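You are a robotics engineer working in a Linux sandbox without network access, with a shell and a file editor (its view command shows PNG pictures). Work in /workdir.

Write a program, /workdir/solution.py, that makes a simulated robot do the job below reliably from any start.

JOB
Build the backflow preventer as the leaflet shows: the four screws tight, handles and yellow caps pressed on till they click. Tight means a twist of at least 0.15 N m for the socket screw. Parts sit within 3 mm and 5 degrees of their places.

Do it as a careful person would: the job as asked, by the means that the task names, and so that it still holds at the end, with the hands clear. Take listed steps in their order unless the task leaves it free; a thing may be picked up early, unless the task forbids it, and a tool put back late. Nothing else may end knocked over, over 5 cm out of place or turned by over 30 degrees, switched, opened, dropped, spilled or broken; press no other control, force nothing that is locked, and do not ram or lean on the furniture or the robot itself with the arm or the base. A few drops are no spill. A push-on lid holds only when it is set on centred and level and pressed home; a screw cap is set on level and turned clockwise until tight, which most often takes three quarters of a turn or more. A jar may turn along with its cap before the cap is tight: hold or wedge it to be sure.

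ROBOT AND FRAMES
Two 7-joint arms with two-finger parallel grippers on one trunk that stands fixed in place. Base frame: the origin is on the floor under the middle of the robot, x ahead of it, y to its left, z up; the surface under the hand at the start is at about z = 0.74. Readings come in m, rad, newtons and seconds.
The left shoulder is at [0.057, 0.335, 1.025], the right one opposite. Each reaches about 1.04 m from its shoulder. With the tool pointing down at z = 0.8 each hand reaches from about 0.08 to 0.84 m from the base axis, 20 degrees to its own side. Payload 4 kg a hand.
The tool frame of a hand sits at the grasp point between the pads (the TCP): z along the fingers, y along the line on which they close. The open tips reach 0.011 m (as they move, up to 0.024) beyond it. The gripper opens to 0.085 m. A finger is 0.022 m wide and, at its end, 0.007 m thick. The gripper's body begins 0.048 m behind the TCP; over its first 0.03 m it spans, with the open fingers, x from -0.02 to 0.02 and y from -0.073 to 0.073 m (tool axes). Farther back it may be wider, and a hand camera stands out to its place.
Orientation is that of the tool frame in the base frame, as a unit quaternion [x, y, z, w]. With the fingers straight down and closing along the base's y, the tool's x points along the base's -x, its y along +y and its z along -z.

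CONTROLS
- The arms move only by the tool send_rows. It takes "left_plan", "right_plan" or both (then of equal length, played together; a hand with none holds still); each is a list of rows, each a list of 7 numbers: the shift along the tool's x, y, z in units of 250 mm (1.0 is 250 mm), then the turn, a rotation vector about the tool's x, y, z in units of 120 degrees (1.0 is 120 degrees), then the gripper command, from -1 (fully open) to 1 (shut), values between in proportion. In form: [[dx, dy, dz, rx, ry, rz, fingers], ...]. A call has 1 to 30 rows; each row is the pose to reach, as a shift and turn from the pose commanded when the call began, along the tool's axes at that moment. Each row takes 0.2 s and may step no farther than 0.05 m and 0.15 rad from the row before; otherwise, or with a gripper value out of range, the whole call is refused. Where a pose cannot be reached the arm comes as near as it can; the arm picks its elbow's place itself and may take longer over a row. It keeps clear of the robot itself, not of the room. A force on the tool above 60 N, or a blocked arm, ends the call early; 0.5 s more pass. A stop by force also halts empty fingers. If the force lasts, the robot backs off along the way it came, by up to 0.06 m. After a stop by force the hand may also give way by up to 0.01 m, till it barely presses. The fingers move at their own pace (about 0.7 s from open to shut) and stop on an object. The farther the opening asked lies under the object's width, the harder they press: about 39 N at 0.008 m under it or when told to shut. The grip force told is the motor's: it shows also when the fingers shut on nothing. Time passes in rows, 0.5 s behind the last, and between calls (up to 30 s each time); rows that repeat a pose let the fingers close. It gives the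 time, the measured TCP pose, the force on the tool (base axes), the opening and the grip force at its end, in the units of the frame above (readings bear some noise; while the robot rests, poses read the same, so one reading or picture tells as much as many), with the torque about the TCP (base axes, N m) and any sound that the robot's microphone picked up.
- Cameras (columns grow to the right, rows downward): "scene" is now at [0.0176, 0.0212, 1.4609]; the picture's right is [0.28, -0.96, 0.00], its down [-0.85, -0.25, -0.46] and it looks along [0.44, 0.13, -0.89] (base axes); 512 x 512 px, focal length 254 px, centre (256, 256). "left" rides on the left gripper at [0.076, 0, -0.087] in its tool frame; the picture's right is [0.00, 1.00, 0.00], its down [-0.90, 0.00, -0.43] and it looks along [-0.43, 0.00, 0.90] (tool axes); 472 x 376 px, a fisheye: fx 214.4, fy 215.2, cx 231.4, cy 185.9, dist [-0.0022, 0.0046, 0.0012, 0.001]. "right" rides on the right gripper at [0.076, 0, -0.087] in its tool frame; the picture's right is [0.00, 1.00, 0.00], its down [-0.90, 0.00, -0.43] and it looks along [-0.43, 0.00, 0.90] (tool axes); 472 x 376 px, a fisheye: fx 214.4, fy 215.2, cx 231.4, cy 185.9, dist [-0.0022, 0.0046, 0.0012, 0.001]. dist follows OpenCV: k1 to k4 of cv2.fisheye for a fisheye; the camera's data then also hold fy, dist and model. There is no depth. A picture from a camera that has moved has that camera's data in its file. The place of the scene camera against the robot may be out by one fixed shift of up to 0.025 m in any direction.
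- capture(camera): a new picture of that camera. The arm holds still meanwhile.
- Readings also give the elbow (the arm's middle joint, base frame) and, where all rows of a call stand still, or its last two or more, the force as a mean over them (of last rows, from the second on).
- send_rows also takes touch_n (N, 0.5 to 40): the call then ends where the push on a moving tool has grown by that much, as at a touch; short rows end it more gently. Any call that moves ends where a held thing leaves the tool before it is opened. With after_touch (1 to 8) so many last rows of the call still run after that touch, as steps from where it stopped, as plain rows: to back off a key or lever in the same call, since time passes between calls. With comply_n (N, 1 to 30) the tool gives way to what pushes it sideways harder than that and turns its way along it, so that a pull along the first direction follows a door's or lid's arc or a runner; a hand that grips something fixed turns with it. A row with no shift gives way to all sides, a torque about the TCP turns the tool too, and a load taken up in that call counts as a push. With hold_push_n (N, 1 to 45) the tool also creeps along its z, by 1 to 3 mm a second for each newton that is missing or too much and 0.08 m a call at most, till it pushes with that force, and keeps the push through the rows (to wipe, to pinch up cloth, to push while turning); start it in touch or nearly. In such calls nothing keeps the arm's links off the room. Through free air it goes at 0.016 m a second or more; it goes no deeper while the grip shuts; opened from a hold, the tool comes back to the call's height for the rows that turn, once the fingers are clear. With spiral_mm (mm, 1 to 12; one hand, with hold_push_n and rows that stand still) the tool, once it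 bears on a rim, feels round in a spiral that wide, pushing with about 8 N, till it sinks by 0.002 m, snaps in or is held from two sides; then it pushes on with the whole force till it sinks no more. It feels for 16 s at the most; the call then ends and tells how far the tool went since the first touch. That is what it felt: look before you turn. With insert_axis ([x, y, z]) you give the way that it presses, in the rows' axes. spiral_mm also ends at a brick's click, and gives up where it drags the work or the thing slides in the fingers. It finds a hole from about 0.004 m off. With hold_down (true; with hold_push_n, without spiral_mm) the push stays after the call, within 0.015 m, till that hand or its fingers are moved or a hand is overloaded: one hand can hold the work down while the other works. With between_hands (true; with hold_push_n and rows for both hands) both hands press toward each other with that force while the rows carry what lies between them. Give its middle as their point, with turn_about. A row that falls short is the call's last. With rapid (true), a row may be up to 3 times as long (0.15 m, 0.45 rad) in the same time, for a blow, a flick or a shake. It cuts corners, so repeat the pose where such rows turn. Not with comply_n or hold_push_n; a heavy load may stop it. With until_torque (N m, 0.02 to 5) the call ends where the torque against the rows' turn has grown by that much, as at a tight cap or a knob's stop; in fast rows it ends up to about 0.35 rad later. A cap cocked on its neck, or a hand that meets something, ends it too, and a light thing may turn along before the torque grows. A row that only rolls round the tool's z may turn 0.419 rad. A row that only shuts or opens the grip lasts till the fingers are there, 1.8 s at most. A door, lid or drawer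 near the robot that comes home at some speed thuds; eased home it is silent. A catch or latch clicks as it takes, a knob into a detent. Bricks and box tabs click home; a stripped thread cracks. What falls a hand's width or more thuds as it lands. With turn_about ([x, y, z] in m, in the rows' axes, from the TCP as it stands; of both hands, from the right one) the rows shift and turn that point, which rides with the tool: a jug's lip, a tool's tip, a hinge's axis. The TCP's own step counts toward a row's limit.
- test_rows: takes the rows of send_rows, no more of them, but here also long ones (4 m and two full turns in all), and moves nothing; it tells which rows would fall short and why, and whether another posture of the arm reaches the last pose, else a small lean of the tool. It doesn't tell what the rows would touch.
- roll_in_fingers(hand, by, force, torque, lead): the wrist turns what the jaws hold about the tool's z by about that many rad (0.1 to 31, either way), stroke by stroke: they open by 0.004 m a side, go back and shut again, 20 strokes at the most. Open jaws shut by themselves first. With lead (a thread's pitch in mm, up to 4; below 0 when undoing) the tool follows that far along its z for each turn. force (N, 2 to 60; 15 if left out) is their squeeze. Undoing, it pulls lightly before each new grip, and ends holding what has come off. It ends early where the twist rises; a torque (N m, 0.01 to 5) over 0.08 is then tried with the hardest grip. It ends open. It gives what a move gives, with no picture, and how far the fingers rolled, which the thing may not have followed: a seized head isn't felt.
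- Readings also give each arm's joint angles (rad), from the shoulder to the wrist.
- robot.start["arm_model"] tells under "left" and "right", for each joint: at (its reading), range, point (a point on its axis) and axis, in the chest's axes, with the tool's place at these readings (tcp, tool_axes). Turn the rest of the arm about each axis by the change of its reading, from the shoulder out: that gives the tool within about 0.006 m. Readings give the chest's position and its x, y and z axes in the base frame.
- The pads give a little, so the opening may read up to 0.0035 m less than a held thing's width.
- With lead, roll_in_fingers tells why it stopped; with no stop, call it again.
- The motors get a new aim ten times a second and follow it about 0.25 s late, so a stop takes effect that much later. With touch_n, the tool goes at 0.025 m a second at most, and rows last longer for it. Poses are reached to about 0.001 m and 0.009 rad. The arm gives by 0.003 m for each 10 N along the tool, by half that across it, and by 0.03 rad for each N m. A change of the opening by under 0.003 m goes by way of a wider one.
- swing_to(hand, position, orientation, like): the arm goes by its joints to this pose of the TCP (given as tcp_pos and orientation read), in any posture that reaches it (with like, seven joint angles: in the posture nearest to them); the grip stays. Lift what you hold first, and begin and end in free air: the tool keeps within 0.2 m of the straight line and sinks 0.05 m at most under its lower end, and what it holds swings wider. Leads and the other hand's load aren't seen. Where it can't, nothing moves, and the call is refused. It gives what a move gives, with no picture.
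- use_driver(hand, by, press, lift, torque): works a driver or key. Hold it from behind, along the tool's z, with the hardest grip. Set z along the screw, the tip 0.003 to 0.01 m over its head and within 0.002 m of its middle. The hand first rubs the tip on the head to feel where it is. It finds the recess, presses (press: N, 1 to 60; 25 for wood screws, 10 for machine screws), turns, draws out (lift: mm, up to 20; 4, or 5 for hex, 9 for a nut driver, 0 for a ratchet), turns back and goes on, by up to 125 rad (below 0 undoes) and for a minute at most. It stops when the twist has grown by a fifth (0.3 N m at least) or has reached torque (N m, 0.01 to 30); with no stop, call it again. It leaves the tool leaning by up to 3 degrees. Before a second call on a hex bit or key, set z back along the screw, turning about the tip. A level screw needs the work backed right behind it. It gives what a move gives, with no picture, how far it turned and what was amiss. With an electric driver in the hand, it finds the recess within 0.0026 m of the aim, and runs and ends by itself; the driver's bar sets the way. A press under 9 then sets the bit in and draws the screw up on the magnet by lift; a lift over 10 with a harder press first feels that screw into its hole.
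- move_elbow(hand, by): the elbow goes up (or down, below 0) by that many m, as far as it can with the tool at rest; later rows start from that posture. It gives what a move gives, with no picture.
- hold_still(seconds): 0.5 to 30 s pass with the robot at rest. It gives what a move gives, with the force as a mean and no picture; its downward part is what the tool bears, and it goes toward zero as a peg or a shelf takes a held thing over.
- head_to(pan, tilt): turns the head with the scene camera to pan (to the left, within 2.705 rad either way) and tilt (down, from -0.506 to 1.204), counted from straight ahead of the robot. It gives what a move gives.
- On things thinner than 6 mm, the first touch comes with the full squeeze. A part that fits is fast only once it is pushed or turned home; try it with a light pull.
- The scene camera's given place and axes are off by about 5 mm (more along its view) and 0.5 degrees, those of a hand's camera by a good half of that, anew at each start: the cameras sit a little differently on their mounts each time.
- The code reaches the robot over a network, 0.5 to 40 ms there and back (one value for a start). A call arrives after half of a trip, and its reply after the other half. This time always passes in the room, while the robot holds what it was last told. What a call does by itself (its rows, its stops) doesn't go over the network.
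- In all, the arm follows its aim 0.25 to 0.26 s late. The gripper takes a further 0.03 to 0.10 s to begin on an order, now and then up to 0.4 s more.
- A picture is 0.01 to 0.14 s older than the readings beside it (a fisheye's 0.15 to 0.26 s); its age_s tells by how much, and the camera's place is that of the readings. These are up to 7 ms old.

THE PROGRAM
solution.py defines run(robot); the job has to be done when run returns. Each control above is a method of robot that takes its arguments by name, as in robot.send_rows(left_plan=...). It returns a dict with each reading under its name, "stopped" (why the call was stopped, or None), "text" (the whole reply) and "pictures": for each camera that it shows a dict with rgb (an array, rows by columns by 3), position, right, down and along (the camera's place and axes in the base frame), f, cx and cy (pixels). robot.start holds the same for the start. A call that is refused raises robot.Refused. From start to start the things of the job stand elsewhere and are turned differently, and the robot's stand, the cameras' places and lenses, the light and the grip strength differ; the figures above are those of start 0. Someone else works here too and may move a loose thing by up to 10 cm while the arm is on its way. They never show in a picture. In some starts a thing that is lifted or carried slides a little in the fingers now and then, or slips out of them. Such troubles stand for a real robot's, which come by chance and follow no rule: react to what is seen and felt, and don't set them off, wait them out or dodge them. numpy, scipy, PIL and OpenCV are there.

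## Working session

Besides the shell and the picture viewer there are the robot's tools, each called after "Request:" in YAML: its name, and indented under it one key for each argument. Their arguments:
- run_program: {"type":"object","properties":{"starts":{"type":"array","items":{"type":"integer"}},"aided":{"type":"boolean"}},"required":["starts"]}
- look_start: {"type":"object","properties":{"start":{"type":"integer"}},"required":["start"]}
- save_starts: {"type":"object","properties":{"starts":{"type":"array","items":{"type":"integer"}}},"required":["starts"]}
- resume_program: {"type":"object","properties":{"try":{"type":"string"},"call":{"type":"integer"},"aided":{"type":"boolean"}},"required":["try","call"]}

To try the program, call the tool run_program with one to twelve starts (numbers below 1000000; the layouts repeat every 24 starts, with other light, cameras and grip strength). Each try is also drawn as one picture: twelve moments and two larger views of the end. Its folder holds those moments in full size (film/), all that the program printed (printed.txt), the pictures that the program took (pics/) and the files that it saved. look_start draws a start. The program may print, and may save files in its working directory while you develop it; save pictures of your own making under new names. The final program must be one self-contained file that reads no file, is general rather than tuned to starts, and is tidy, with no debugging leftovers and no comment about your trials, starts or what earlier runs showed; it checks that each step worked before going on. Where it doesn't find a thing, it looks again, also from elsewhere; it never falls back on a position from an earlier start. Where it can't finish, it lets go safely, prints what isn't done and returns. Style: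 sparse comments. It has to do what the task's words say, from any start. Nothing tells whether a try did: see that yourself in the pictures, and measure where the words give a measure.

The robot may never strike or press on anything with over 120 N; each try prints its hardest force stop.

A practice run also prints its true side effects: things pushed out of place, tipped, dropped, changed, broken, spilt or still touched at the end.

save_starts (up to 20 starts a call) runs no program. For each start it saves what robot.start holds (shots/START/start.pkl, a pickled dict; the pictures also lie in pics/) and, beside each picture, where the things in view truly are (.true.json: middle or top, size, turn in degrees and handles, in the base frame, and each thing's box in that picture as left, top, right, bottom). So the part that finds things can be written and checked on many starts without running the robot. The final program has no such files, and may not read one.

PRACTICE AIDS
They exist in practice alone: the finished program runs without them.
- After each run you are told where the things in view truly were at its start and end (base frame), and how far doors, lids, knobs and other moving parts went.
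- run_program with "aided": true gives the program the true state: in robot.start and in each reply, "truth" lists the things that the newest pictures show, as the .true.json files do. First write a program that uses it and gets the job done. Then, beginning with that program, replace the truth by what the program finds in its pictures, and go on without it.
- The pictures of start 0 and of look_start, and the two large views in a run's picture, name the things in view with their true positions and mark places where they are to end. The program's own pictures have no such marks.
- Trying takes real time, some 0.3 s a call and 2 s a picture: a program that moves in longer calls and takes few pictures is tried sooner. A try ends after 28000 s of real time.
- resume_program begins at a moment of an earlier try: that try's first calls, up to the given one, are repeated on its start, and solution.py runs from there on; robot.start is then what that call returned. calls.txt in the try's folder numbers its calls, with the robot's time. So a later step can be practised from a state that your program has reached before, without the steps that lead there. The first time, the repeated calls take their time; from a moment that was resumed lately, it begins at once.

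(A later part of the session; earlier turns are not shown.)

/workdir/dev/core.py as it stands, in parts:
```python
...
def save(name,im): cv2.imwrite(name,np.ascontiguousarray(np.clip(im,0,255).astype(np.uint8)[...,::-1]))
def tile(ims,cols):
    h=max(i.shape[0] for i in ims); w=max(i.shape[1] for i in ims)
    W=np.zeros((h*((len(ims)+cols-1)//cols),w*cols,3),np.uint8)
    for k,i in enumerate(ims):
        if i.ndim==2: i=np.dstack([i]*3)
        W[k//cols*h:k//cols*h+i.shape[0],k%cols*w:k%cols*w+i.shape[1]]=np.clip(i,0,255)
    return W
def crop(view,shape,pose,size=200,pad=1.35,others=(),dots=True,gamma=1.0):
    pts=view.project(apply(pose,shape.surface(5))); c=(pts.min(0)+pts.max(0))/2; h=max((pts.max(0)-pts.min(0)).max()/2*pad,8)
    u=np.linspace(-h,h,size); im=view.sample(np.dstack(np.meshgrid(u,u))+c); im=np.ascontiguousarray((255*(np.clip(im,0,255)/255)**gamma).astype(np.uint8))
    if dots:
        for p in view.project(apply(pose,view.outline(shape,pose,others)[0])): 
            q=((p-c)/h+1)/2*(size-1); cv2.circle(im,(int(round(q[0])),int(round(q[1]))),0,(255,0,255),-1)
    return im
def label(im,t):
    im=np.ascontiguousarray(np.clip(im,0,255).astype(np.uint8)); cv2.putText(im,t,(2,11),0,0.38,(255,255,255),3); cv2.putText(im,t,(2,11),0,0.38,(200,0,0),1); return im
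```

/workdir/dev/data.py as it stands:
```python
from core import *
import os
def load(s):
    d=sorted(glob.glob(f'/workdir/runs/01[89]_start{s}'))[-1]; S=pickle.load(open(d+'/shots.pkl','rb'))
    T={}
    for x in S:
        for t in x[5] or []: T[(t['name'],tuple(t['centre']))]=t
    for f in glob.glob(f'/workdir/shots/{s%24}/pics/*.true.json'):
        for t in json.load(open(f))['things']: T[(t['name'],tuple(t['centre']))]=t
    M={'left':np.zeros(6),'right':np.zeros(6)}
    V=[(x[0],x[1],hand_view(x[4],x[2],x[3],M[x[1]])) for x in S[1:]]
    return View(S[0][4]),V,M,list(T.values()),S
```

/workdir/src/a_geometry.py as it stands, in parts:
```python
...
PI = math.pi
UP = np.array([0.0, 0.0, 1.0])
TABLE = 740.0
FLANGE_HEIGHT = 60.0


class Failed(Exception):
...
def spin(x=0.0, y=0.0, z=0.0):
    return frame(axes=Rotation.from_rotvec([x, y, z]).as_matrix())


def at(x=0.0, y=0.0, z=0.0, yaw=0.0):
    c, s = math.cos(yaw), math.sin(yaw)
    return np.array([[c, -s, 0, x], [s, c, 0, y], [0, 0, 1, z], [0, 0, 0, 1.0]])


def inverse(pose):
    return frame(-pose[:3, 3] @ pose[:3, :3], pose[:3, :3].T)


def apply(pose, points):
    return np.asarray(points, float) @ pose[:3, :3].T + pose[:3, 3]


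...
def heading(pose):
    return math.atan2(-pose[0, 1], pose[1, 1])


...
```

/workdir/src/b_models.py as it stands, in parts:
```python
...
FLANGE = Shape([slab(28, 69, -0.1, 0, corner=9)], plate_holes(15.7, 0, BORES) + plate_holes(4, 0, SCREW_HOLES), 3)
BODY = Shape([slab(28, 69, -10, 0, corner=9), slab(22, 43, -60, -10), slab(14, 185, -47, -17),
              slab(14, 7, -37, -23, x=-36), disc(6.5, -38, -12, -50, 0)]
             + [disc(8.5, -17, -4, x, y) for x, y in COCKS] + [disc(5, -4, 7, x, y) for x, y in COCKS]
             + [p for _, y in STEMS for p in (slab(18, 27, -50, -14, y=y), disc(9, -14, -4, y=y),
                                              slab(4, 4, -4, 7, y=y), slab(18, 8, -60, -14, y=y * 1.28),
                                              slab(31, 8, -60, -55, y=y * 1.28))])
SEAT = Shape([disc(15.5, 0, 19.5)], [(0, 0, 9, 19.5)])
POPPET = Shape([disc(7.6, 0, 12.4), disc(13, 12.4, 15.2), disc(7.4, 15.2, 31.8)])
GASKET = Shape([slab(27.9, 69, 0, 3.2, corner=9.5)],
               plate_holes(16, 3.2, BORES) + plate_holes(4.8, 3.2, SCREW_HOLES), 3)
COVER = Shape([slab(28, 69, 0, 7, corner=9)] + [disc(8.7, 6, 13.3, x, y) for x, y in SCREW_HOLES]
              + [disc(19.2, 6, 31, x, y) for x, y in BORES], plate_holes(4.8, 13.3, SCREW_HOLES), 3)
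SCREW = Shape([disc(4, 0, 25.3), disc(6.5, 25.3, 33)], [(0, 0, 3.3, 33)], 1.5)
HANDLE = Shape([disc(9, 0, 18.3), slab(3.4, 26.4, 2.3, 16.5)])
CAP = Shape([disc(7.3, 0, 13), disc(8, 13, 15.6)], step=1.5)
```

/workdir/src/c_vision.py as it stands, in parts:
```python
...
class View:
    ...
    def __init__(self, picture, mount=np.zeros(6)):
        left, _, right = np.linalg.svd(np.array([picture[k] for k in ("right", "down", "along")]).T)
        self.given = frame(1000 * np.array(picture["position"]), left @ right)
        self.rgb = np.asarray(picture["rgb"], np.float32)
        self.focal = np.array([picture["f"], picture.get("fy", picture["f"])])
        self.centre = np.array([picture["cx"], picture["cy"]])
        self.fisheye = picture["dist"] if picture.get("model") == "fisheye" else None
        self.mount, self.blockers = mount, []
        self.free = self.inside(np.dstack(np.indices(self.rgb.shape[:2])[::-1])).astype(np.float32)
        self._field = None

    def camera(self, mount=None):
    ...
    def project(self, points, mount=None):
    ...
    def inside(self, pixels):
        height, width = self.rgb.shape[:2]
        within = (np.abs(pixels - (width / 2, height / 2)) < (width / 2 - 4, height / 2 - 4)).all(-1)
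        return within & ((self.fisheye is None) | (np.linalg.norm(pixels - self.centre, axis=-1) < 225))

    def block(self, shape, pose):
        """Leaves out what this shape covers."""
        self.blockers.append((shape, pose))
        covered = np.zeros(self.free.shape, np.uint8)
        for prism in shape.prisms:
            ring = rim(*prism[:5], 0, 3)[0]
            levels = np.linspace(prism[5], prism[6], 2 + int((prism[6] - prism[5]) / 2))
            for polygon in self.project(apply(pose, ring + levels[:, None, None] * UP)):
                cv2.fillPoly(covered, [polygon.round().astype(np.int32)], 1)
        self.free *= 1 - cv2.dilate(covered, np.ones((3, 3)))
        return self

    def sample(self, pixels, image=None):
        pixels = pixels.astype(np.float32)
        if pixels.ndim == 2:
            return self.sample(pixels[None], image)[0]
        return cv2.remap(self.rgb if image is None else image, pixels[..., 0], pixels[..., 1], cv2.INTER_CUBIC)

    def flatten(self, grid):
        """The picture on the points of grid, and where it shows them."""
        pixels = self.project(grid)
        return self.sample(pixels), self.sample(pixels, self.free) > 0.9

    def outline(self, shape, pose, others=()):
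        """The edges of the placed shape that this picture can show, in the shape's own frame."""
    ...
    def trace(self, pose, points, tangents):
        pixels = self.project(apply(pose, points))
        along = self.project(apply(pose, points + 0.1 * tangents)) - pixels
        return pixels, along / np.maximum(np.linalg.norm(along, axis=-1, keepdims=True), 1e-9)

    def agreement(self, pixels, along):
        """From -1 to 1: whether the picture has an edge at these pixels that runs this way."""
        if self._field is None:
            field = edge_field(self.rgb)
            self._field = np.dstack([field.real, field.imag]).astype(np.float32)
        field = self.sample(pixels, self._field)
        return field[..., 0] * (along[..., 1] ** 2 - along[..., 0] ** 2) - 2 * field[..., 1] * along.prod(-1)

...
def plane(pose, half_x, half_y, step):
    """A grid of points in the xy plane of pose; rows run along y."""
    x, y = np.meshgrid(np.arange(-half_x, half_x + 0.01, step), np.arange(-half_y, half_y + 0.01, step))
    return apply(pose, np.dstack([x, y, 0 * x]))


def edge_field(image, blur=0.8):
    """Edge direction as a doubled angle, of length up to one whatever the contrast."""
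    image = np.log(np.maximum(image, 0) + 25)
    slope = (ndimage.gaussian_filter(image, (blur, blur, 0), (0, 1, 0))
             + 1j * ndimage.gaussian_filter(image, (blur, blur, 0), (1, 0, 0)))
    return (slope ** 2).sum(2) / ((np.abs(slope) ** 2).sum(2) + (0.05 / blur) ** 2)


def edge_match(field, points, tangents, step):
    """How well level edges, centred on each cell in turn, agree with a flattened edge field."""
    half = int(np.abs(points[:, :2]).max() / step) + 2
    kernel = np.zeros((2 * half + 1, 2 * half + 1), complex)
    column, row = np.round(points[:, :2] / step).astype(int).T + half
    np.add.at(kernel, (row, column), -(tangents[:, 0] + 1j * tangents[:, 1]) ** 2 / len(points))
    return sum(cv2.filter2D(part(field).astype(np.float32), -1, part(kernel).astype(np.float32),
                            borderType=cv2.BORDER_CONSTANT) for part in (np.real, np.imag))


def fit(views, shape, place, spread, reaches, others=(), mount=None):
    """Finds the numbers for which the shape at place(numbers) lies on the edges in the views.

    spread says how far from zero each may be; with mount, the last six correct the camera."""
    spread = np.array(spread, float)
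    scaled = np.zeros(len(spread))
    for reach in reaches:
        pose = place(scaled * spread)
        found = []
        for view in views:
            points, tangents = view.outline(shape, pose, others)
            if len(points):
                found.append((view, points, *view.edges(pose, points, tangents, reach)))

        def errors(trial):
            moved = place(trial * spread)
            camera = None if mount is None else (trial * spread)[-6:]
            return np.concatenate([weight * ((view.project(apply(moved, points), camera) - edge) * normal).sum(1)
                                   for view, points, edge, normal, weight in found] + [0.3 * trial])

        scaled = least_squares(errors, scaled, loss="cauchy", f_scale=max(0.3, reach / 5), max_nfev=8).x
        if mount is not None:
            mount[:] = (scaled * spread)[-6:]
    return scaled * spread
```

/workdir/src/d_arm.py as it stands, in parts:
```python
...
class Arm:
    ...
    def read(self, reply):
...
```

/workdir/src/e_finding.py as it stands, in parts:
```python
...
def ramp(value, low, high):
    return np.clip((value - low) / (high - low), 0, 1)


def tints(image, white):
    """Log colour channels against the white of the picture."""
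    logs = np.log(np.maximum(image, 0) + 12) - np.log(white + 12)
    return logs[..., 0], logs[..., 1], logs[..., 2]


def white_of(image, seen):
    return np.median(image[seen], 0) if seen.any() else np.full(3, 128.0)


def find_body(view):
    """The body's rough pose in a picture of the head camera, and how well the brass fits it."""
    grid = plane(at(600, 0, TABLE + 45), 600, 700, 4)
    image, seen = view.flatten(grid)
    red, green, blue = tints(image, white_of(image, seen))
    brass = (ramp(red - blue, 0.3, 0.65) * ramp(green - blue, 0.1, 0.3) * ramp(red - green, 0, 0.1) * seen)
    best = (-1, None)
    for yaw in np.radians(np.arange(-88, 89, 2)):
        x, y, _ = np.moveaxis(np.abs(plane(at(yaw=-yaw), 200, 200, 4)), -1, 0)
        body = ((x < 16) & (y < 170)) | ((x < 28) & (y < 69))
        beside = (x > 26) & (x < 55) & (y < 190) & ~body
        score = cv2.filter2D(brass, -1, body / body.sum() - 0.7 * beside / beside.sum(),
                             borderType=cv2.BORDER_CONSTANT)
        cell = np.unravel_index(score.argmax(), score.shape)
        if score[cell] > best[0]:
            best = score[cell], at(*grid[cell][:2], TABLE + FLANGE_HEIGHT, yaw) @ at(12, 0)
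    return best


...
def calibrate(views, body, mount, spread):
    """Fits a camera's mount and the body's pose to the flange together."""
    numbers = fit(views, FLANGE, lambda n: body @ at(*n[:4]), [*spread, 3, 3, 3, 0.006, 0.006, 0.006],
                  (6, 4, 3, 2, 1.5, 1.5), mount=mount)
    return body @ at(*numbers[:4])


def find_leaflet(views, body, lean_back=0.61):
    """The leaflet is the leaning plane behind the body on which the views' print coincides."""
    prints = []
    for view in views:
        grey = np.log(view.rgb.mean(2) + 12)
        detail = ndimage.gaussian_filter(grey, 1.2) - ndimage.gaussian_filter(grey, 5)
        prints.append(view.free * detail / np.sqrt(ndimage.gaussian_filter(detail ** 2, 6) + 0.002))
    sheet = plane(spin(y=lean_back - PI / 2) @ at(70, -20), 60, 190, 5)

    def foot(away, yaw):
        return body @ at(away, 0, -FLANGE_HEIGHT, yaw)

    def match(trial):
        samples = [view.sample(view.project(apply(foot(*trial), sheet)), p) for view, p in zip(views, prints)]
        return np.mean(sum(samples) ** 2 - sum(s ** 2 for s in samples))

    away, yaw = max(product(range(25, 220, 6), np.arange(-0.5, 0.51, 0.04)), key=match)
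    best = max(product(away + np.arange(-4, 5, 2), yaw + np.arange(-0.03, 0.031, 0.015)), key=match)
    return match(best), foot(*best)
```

```bash
cd /workdir; python3 - <<'E'
p='src/e_finding.py'; s=open(p).read()
s=s.replace("""        detail = ndimage.gaussian_filter(grey, 1.2) - ndimage.gaussian_filter(grey, 5)
        prints.append(view.free * detail / np.sqrt(ndimage.gaussian_filter(detail ** 2, 6) + 0.002))
    sheet = plane(spin(y=lean_back - PI / 2) @ at(70, -20), 60, 190, 5)
""","""        detail = ndimage.gaussian_filter(grey, 2, (0, 1))
        prints.append(view.free * detail / np.sqrt(ndimage.gaussian_filter(detail ** 2, 6) + 0.0002))
    sheet = plane(spin(y=LEAFLET_LEAN - PI / 2) @ at(85, -20), 70, 190, 5)
""").replace("def find_leaflet(views, body, lean_back=0.61):","def find_leaflet(views, body):")
s=s.replace('''    numbers = fit(views, FLANGE, lambda n: body @ at(*n[:4]), [*spread, 3, 3, 3, 0.006, 0.006, 0.006],
                  (6, 4, 3, 2, 1.5, 1.5), mount=mount)
    return body @ at(*numbers[:4])
''','''    numbers = fit(views, FLANGE, lambda n: body @ at(*n[:4]), [*spread, 3, 3, 3, 0.006, 0.006, 0.006],
                  (6, 4, 3, 2, 1.5, 1.5), mount=mount)
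    return body @ at(*numbers[:4])
''')
s+='''

def find_key(views, body):
    """The pose of the hex key's orange grip, or None."""
    grid = plane(body @ at(0, 0, 60), 200, 380, 3)
    votes = seen_by = 0
    for view in views:
        image, seen = view.flatten(grid)
        red, green, blue = tints(image, view.white)
        votes, seen_by = votes + seen * ((red - green > 0.45) & (green - blue > 0.35)), seen_by + seen
    labels, count = ndimage.label(ndimage.binary_opening((votes >= 2) & (votes > 0.6 * seen_by), np.ones((2, 2))))
    if not count:
        return None
    cells = grid[labels == np.bincount(labels.ravel())[1:].argmax() + 1]
    way = np.linalg.svd(cells - cells.mean(0), full_matrices=False)[2][0]
    return at(*cells.mean(0)[:2], body[2, 3] - FLANGE_HEIGHT, math.atan2(way[1], way[0])) if len(cells) > 30 else None


# ---------------------------------------------------------------- finding the parts

def redness(red, green, blue):
    return ramp(red - green, 0.1, 0.4) * ramp(blue - green, -0.45, -0.25)


def yellowness(red, green, blue):
    return ramp(np.minimum(red, green) - blue, 0.2, 0.6) * ramp(green - red, -0.4, -0.25)


def blueness(red, green, blue):
    return ramp(blue - red, 0.25, 0.55)


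def greenness(red, green, blue):
    return ramp(green - np.maximum(red, blue), 0.04, 0.15)


def greyness(red, green, blue):
    return ramp(np.maximum(np.abs(red - blue), np.abs(red - green)), 0.5, 0.3)


def paleness(red, green, blue):
    return greyness(red, green, blue) * ramp(green, -1.2, -0.7)


def darkness(red, green, blue):
    return greyness(red, green, blue) * ramp(green, -0.2, -0.6)


class Kind:
    """level: the height of its clearest rim; spots: where its colour shows from above."""

    def __init__(self, name, shape, count, colour, level, spots, rest=0, round=True):
        self.name, self.shape, self.count, self.colour = name, shape, count, colour
        self.level, self.spots, self.rest, self.round = level, np.array(spots, float), rest, round


def around(radius, z):
    return [(radius * math.cos(a), radius * math.sin(a), z) for a in np.arange(8) * PI / 4]


PLATE_SPOTS = [(x, y) for x in (-22, 22) for y in (-42, 0, 42)] + [(0, y) for y in (-62, -48, 48, 62)]
KINDS = {kind.name: kind for kind in (
    Kind("seat", SEAT, 2, paleness, 19.5, around(12, 19.5)),
    Kind("poppet", POPPET, 2, redness, 15.2, around(10.5, 15.2) + around(3, 31.8)),
    Kind("gasket", GASKET, 1, greenness, 3.2, [(*p, 3.2) for p in PLATE_SPOTS], rest=18, round=False),
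    Kind("cover", COVER, 1, darkness, 7, [(*p, 7) for p in PLATE_SPOTS], round=False),
    Kind("screw", SCREW, 4, paleness, 33, around(5, 33)),
    Kind("handle", HANDLE, 2, blueness, 16.5, around(5, 18) + [(0, y, 16.5) for y in (-22, -15, 15, 22)], round=False),
    Kind("cap", CAP, 3, yellowness, 15.6, around(5, 15.6)))}


def sharpness(view, point):
    """How much a view counts for a thing at this point: near and steep views count most."""
    way = view.eye - point
    span = np.linalg.norm(way, axis=-1)
    return (200 / np.maximum(span, 170)) ** 2 * (way[..., 2] / span) ** 2


def likeness(views, kind, pose, others=()):
    """From 0 to 1: how well the views show this part at this pose; and how much they could tell."""
    edges = colour = weights = 0
    for view in views:
        points, tangents = view.outline(kind.shape, pose, others)
        spots = view.project(apply(pose, kind.spots))
        if len(points) < 12:
            continue
        shown = view.inside(spots)
        weight = sharpness(view, pose[:3, 3]) * shown.mean() * len(points)
        edges += weight * view.agreement(*view.trace(pose, points, tangents)).mean()
        colour += weight * (kind.colour(*tints(view.sample(spots), view.white)) * shown).sum() / max(shown.sum(), 1)
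        weights += weight
    return (max(edges, 0) / weights * ramp(colour / weights, 0.15, 0.7) if weights else 0), weights


def refine(views, kind, pose, reaches=(3, 2, 1.5), others=()):
    views = sorted(views, key=lambda view: -sharpness(view, pose[:3, 3]) * view.shows(pose[:3, 3] + kind.level * UP))[:5]
    x, y, yaw = fit(views, kind.shape, lambda n: pose @ at(n[0], n[1], 0, n[2]),
                    [5, 5, 1e-4 if kind.round else 0.1], reaches, others)
    pose = pose @ at(x, y, 0, yaw)
    return likeness(views, kind, pose, others)[0], pose


def propose(views, kind, area, half_x, half_y, count, step=1.5):
    """The likeliest upright poses of a part in an area of the table."""
    grid = plane(area @ at(z=kind.rest + kind.level), half_x, half_y, step)
    field = colour = total = 0
    for view in views:
        image, seen = view.flatten(grid)
        weight = ndimage.binary_erosion(seen, iterations=2) * sharpness(view, grid)
        field, total = field + weight * edge_field(image, 1.0), total + weight
        colour = colour + weight * kind.colour(*tints(image, view.white))
    field, colour = field / (total + 0.05), (colour / (total + 0.01)).astype(np.float32)
    points, tangents = kind.shape.outline(1e4 * UP)
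    level = np.abs(points[:, 2] - kind.level) < 2
    yaws = [0] if kind.round else np.arange(0, PI, 3.0 / np.abs(points[:, 1]).max())
    scores = []
    for yaw in yaws:
        turn = at(yaw=yaw)
        tinted = cv2.filter2D(colour, -1, stencil(apply(turn, kind.spots), 1, step).real.astype(np.float32))
        scores.append(edge_match(field, apply(turn, points[level]), apply(turn, tangents[level]), step)
                      * ramp(tinted, 0.1, 0.7))
    best, turns = np.max(scores, 0), np.argmax(scores, 0)
    peaks = np.argwhere((best == ndimage.maximum_filter(best, 9)) & (best > 0.1))
    return [at(*grid[row, column][:2], area[2, 3] + kind.rest, heading(area) + yaws[turns[row, column]])
            for row, column in sorted(peaks, key=lambda cell: -best[tuple(cell)])[:count]]
'''
open(p,'w').write(s)
p='src/c_vision.py'; s=open(p).read()
a=s.index("def edge_match("); b=s.index("def fit(")
s=s[:a]+'''def stencil(points, values, step):
    half = int(np.abs(points[:, :2]).max() / step) + 2
    kernel = np.zeros((2 * half + 1, 2 * half + 1), complex)
    column, row = np.round(points[:, :2] / step).astype(int).T + half
    np.add.at(kernel, (row, column), values / len(points))
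    return kernel


def edge_match(field, points, tangents, step):
    """How well level edges, centred on each cell in turn, agree with a flattened edge field."""
    kernel = stencil(points, -(tangents[:, 0] + 1j * tangents[:, 1]) ** 2, step)
    return sum(cv2.filter2D(part(field).astype(np.float32), -1, part(kernel).astype(np.float32),
                            borderType=cv2.BORDER_CONSTANT) for part in (np.real, np.imag))


'''+s[b:]
s=s.replace('''    def block(self, shape, pose):''','''    def shows(self, point):
        return bool(self.sample(self.project(point[None]), self.free)[0] > 0.5)

    @property
    def white(self):
        """The colour of the table: the median of the greyish pixels."""
        if self._white is None:
            pixels = self.rgb[::3, ::3][self.free[::3, ::3] > 0]
            self._white = np.median(pixels[np.ptp(pixels, axis=1) <= 0.35 * pixels.max(1)], 0)
        return self._white

    def block(self, shape, pose):''').replace("        self._field = None\n","        self._field = self._white = None\n")
s=s.replace("""        def errors(trial):""","""        def errors(trial):""")
open(p,'w').write(s)
p='src/e_finding.py'; s=open(p).read()
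a=s.index("def white_of"); b=s.index("def find_body"); s=s[:a]+s[b:]
s=s.replace("white_of(image, seen)","view.white")
open(p,'w').write(s)
p='src/a_geometry.py'; s=open(p).read()
s=s.replace("FLANGE_HEIGHT = 60.0\n","FLANGE_HEIGHT = 60.0\nLEAFLET_LEAN = 0.61\n"); open(p,'w').write(s)
E
cat > dev/t18.py <<'E'
from data import *
C=pickle.load(open('v/cal24.pkl','rb'))
NAMES={'seat':'check seat','poppet':'check poppet','gasket':'cover gasket','cover':'domed cover','screw':'socket screw','handle':'wing handle','cap':'test cap'}
bad=[]
for s in map(int,sys.argv[1:]):
    sc,V,M,T,S=load(s); b,MM,lf=C[s]
    for k in M: M[k][:]=MM[k]
    t0=time.time(); W=[v.block(BODY,b) for n,sd,v in V if sd==V[0][1] and n!='hand']
    q,lf=find_leaflet([v for n,sd,v in V if n in('mid','back')],b); key=find_key(W,b); tk=[t for t in T if 'key' in t['name']]
    C[s]=(b,MM,lf,key); line='%d leaf %.1f %.0f %.0f'%(s,q,(inverse(b)@lf)[0,3],np.degrees(heading(inverse(b)@lf)))
    line+=' key %s'%(None if key is None else '%.0f %.0f'%(np.linalg.norm(key[:2,3]-np.array(tk[0]['centre'][:2])*1000),(np.degrees(heading(key))-tk[0]['yaw']+90)%180-90) if tk else '?')
    for name,kind in KINDS.items():
        tr=[np.array(t['centre'][:2])*1000 for t in T if t['name']==NAMES[name]]
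        R=[refine(W,kind,p) for p in propose(W,kind,b@at(-95,-50,-60),230,350,kind.count+4)]
        good=[max([(q,np.linalg.norm(p[:2,3]-c)) for q,p in R if np.linalg.norm(p[:2,3]-c)<4],default=(-1,0)) for c in tr]
        false=[(q,p) for q,p in R if all(np.linalg.norm(p[:2,3]-c)>=4 for c in tr)]
        fq=max([q for q,p in false],default=0)
        line+=' | %s%s %.2f/%.2f e%.1f'%(name[:3],'' if len(tr)==kind.count else '?',min(g[0] for g in good),fq,max(g[1] for g in good))
        for g,c in zip(good,tr):
            if g[0]<fq+0.1: bad.append((s,name,'true %.2f'%g[0],at(*c,740+kind.rest),W))
        for q,p in false:
            if q>min(g[0] for g in good)-0.1 and q>0.25: bad.append((s,name,'false %.2f'%q,p,W))
    print(line,'%.0fs'%(time.time()-t0),flush=True)
    ims=[]
pickle.dump(C,open('v/cal24.pkl','wb'))
for s,name,t,p,W in bad[:40]:
    v=max(W,key=lambda v:sharpness(v,p[:3,3])*v.shows(p[:3,3]+15*UP)); ims.append(label(crop(v,KINDS[name].shape,p,140,2.0,dots=False),'%d %s %s'%(s,name,t)))
if ims: save('v/a.png',tile(ims,10))
E
python3 dev/t18.py 0 1 2 3 4 5 6 7 8 9 10 11
```

```text
0 leaf 0.4 85 4 key None | sea 0.76/0.24 e0.6 | pop 0.53/0.15 e0.5 | gas 0.78/0.22 e0.4 | cov 0.61/0.13 e0.0 | scr 0.47/0.20 e0.4 | han 0.60/0.13 e0.4 | cap 0.70/0.29 e0.8 27s
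1 leaf 0.8 119 -9 key 7 -0 | sea 0.85/0.20 e0.9 | pop 0.70/0.11 e0.6 | gas 0.69/0.15 e0.7 | cov 0.62/0.22 e1.3 | scr 0.50/0.17 e0.7 | han 0.65/0.20 e1.3 | cap 0.69/0.24 e0.9 29s
2 leaf 0.5 119 6 key 3 0 | sea 0.85/0.26 e0.7 | pop 0.70/0.15 e0.3 | gas 0.87/0.21 e0.3 | cov 0.67/0.17 e0.1 | scr 0.70/0.22 e0.4 | han 0.60/0.15 e0.4 | cap 0.71/0.34 e0.8 40s
3 leaf 0.3 81 0 key 14 5 | sea 0.86/0.25 e0.4 | pop 0.66/0.08 e0.6 | gas 0.75/0.14 e0.4 | cov 0.72/0.20 e0.8 | scr 0.46/0.16 e0.4 | han 0.64/0.17 e0.4 | cap 0.62/0.24 e0.9 38s
4 leaf 0.6 107 -2 key 10 1 | sea 0.70/0.27 e0.9 | pop 0.61/0.14 e0.7 | gas 0.74/0.13 e0.4 | cov 0.68/0.17 e0.5 | scr 0.58/0.12 e0.6 | han 0.64/0.14 e0.5 | cap 0.65/0.25 e0.9 35s
5 leaf 0.4 109 -4 key 10 -0 | sea 0.78/0.21 e0.8 | pop 0.59/0.12 e0.3 | gas 0.75/0.16 e0.3 | cov 0.65/0.11 e0.7 | scr 0.52/0.15 e0.7 | han 0.57/0.12 e0.6 | cap 0.50/0.23 e0.9 34s
6 leaf 0.8 51 -3 key ? | sea 0.78/0.33 e0.6 | pop 0.53/0.03 e0.8 | gas 0.62/0.21 e0.4 | cov 0.64/0.21 e0.7 | scr 0.39/0.27 e0.4 | han 0.59/0.09 e0.4 | cap 0.14/0.17 e0.8 35s
7 leaf 0.4 109 5 key 18 -10 | sea 0.70/0.27 e0.9 | pop 0.66/0.10 e1.0 | gas 0.78/0.25 e0.7 | cov 0.72/0.23 e0.7 | scr 0.48/0.21 e0.9 | han 0.64/0.14 e0.7 | cap 0.40/0.22 e0.6 33s
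8 leaf 1.3 83 -15 key 9 0 | sea 0.80/0.25 e1.1 | pop 0.62/0.11 e0.9 | gas 0.74/0.18 e1.2 | cov 0.63/0.14 e1.7 | scr 0.48/0.22 e0.8 | han 0.57/0.15 e0.9 | cap 0.61/0.27 e1.2 34s
9 leaf 0.4 133 -0 key 2 0 | sea 0.69/0.24 e0.9 | pop 0.63/0.14 e1.0 | gas 0.80/0.16 e0.3 | cov 0.45/0.13 e0.7 | scr 0.46/0.13 e1.3 | han 0.59/0.11 e1.7 | cap 0.53/0.34 e1.2 40s
10 leaf 0.4 123 2 key 2 0 | sea 0.66/0.27 e0.6 | pop 0.57/0.14 e0.6 | gas 0.84/0.18 e0.6 | cov 0.66/0.19 e0.6 | scr 0.42/0.16 e0.6 | han 0.59/0.21 e0.7 | cap -1.00/0.28 e0.4 41s
11 leaf 1.2 105 -15 key 11 2 | sea 0.74/0.35 e1.6 | pop 0.52/0.10 e0.7 | gas 0.73/0.16 e0.7 | cov 0.56/0.18 e1.8 | scr 0.35/0.17 e0.9 | han 0.50/0.25 e0.8 | cap 0.59/0.18 e1.2 41s
```

```bash
cd /workdir; ls; ls src dev runs | head -120; cat src/a_geometry.py src/b_models.py
```

```text
__pycache__
dev
pics
runs
shots
solution.py
src
start0
v
dev:
build.sh
cam0.py
core.py
data.py
debug.py
e1.py
e10.py
e11.py
e12.py
e2.py
e3.py
e4.py
e5.py
e6.py
e7.py
e8.py
e9.py
edge0.py
g1.py
lib0.py
mont.py
t1.py
t10.py
t11.py
t12.py
t13.py
t14.py
t15.py
t16.py
t17.py
t18.py
t2.py
t3.py
t4.py
t5.py
t6.py
t7.py
t8.py
t9.py
x1.py
x2.py

runs:
003_start5
004_start0
005_start0
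006_start0
007_start0
008_start0
009_start0
010_start0
011_start0
012_start0
013_start0
014_start0
015_start0
016_start10
016_start14
016_start18
016_start2
016_start20
016_start22
016_start3
016_start8
017_start0
018_start0
018_start1
018_start10
018_start11
018_start2
018_start3
018_start4
018_start5
018_start6
018_start7
018_start8
018_start9

src:
a_geometry.py
b_models.py
c_vision.py
d_arm.py
e_finding.py
"""Builds the backflow preventer. Lengths are in mm, angles in rad, forces in N."""
import math
from itertools import product

import cv2
import numpy as np
from scipy import ndimage
from scipy.optimize import least_squares
from scipy.spatial.transform import Rotation

PI = math.pi
UP = np.array([0.0, 0.0, 1.0])
TABLE = 740.0
FLANGE_HEIGHT = 60.0
LEAFLET_LEAN = 0.61


class Failed(Exception):
    """A step did not work."""


# ---------------------------------------------------------------- frames

def frame(position=(0, 0, 0), axes=np.eye(3)):
    pose = np.eye(4)
    pose[:3, :3], pose[:3, 3] = axes, position
    return pose


def spin(x=0.0, y=0.0, z=0.0):
    return frame(axes=Rotation.from_rotvec([x, y, z]).as_matrix())


def at(x=0.0, y=0.0, z=0.0, yaw=0.0):
    c, s = math.cos(yaw), math.sin(yaw)
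    return np.array([[c, -s, 0, x], [s, c, 0, y], [0, 0, 1, z], [0, 0, 0, 1.0]])


def inverse(pose):
    return frame(-pose[:3, 3] @ pose[:3, :3], pose[:3, :3].T)


def apply(pose, points):
    return np.asarray(points, float) @ pose[:3, :3].T + pose[:3, 3]


def shifted(pose, by):
    return frame(pose[:3, 3] + by, pose[:3, :3])


def heading(pose):
    return math.atan2(-pose[0, 1], pose[1, 1])


def angle_between(a, b):
    return math.acos(np.clip((np.sum(a[:3, :3] * b[:3, :3]) - 1) / 2, -1, 1))


def distance(a, b):
    return float(np.linalg.norm(a[:3, 3] - b[:3, 3]))


# ---------------------------------------------------------------- shapes

def disc(radius, low, high, x=0, y=0):
    return x, y, radius, radius, radius, low, high


def slab(half_x, half_y, low, high, x=0, y=0, corner=0):
    return x, y, half_x, half_y, corner, low, high


def rim(x, y, half_x, half_y, corner, z, step):
    """Points and tangents along a level rectangle with rounded corners."""
    points, tangents = [], []
    for k, (sx, sy) in enumerate(((1, 1), (-1, 1), (-1, -1), (1, -1))):
        centre = np.array([x + sx * (half_x - corner), y + sy * (half_y - corner), z])
        count = math.ceil(corner * PI / 2 / step)
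        for a in (k + (np.arange(count) + 0.5) / max(count, 1)) * PI / 2:
            points.append(centre + corner * np.array([math.cos(a), math.sin(a), 0]))
            tangents.append([-math.sin(a), math.cos(a), 0])
        a, length = (k + 1) * PI / 2, 2 * ((half_x, half_y)[k % 2] - corner)
        out, along = np.array([math.cos(a), math.sin(a), 0]), np.array([-math.sin(a), math.cos(a), 0])
        count = math.ceil(length / step)
        for s in (np.arange(count) + 0.5) / max(count, 1) * length:
            points.append(centre + corner * out + s * along)
            tangents.append(along)
    return np.array(points), np.array(tangents)


class Shape:
    """A union of upright prisms. Holes are circles (x, y, radius, z) on their faces."""

    def __init__(self, prisms, holes=(), step=2.0):
        self.prisms, self.holes, self.step = np.array(prisms, float), list(holes), step
        self._rims = None

    def signed_distance(self, points):
        x, y, half_x, half_y, corner, low, high = self.prisms.T
        dx = np.abs(points[..., :1] - x) - half_x + corner
        dy = np.abs(points[..., 1:2] - y) - half_y + corner
        side = np.hypot(np.maximum(dx, 0), np.maximum(dy, 0)) + np.minimum(np.maximum(dx, dy), 0) - corner
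        end = np.maximum(low - points[..., 2:], points[..., 2:] - high)
        return (np.hypot(np.maximum(side, 0), np.maximum(end, 0)) + np.minimum(np.maximum(side, end), 0)).min(-1)

    def hides(self, points, eye):
        """Which points the shape covers as seen from eye."""
        rays = eye - points
        rays /= np.linalg.norm(rays, axis=1, keepdims=True)
        reach = 1.2 * 1.28 ** np.arange(19)
        return (self.signed_distance(points[:, None] + reach[:, None] * rays[:, None]) < -0.05).any(1)

    def outline(self, eye):
        """Points and tangents of the edges that show from eye."""
        if self._rims is None:
            self._rims = [rim(*p[:5], z, self.step) for p in self.prisms for z in p[5:]]
            self._rims += [rim(x, y, r, r, r, z, self.step) for x, y, r, z in self.holes]
        pieces = list(self._rims)
        for x, y, half_x, half_y, radius, low, high in self.prisms:
            way = eye[:2] - (x, y)
            if half_x == half_y == radius < np.linalg.norm(way):
                z = np.arange(low + 1, high - 0.5, self.step)
                for sign in (-1, 1):
                    a = math.atan2(way[1], way[0]) + sign * math.acos(radius / np.linalg.norm(way))
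                    foot = (x + radius * math.cos(a), y + radius * math.sin(a), 0)
                    pieces.append((foot + z[:, None] * UP, np.tile(UP, (len(z), 1))))
        points, tangents = (np.vstack(p) for p in zip(*pieces))
        seen = (self.signed_distance(points) > -0.05) & ~self.hides(points, eye)
        return points[seen], tangents[seen]

    def surface(self, step=3.0):
        rings = []
        for x, y, half_x, half_y, corner, low, high in self.prisms:
            ring = rim(x, y, half_x, half_y, corner, 0, step)[0]
            ring = np.vstack([ring, [(x + a * half_x, y + b * half_y, 0) for a in (-1, 1) for b in (-1, 1)
                                     if not corner] or ring[:1]])
            rings += [ring + z * UP for z in np.linspace(low, high, 2 + int((high - low) / step / 1.5))]
            for share in np.arange(0, 1, 2 * step / min(half_x, half_y)):
                rings.append((ring[::2] - (x, y, 0)) * share + (x, y, high))
        points = np.vstack(rings)
        return points[self.signed_distance(points) > -0.5]


BORES = [(0, -21), (0, 21)]
SCREW_HOLES = [(-18, 58), (18, -58), (18, 58), (-18, -58)]
STEMS = [(0, -130), (0, 130)]
COCKS = [(0, -90), (0, 90), (-50, 0)]


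def plate_holes(radius, z, places):
    return [(x, y, radius, z) for x, y in places]


FLANGE = Shape([slab(28, 69, -0.1, 0, corner=9)], plate_holes(15.7, 0, BORES) + plate_holes(4, 0, SCREW_HOLES), 3)
BODY = Shape([slab(28, 69, -10, 0, corner=9), slab(22, 43, -60, -10), slab(14, 185, -47, -17),
              slab(14, 7, -37, -23, x=-36), disc(6.5, -38, -12, -50, 0)]
             + [disc(8.5, -17, -4, x, y) for x, y in COCKS] + [disc(5, -4, 7, x, y) for x, y in COCKS]
             + [p for _, y in STEMS for p in (slab(18, 27, -50, -14, y=y), disc(9, -14, -4, y=y),
                                              slab(4, 4, -4, 7, y=y), slab(18, 8, -60, -14, y=y * 1.28),
                                              slab(31, 8, -60, -55, y=y * 1.28))])
SEAT = Shape([disc(15.5, 0, 19.5)], [(0, 0, 9, 19.5)])
POPPET = Shape([disc(7.6, 0, 12.4), disc(13, 12.4, 15.2), disc(7.4, 15.2, 31.8)])
GASKET = Shape([slab(27.9, 69, 0, 3.2, corner=9.5)],
               plate_holes(16, 3.2, BORES) + plate_holes(4.8, 3.2, SCREW_HOLES), 3)
COVER = Shape([slab(28, 69, 0, 7, corner=9)] + [disc(8.7, 6, 13.3, x, y) for x, y in SCREW_HOLES]
              + [disc(19.2, 6, 31, x, y) for x, y in BORES], plate_holes(4.8, 13.3, SCREW_HOLES), 3)
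SCREW = Shape([disc(4, 0, 25.3), disc(6.5, 25.3, 33)], [(0, 0, 3.3, 33)], 1.5)
HANDLE = Shape([disc(9, 0, 18.3), slab(3.4, 26.4, 2.3, 16.5)])
CAP = Shape([disc(7.3, 0, 13), disc(8, 13, 15.6)], step=1.5)
```

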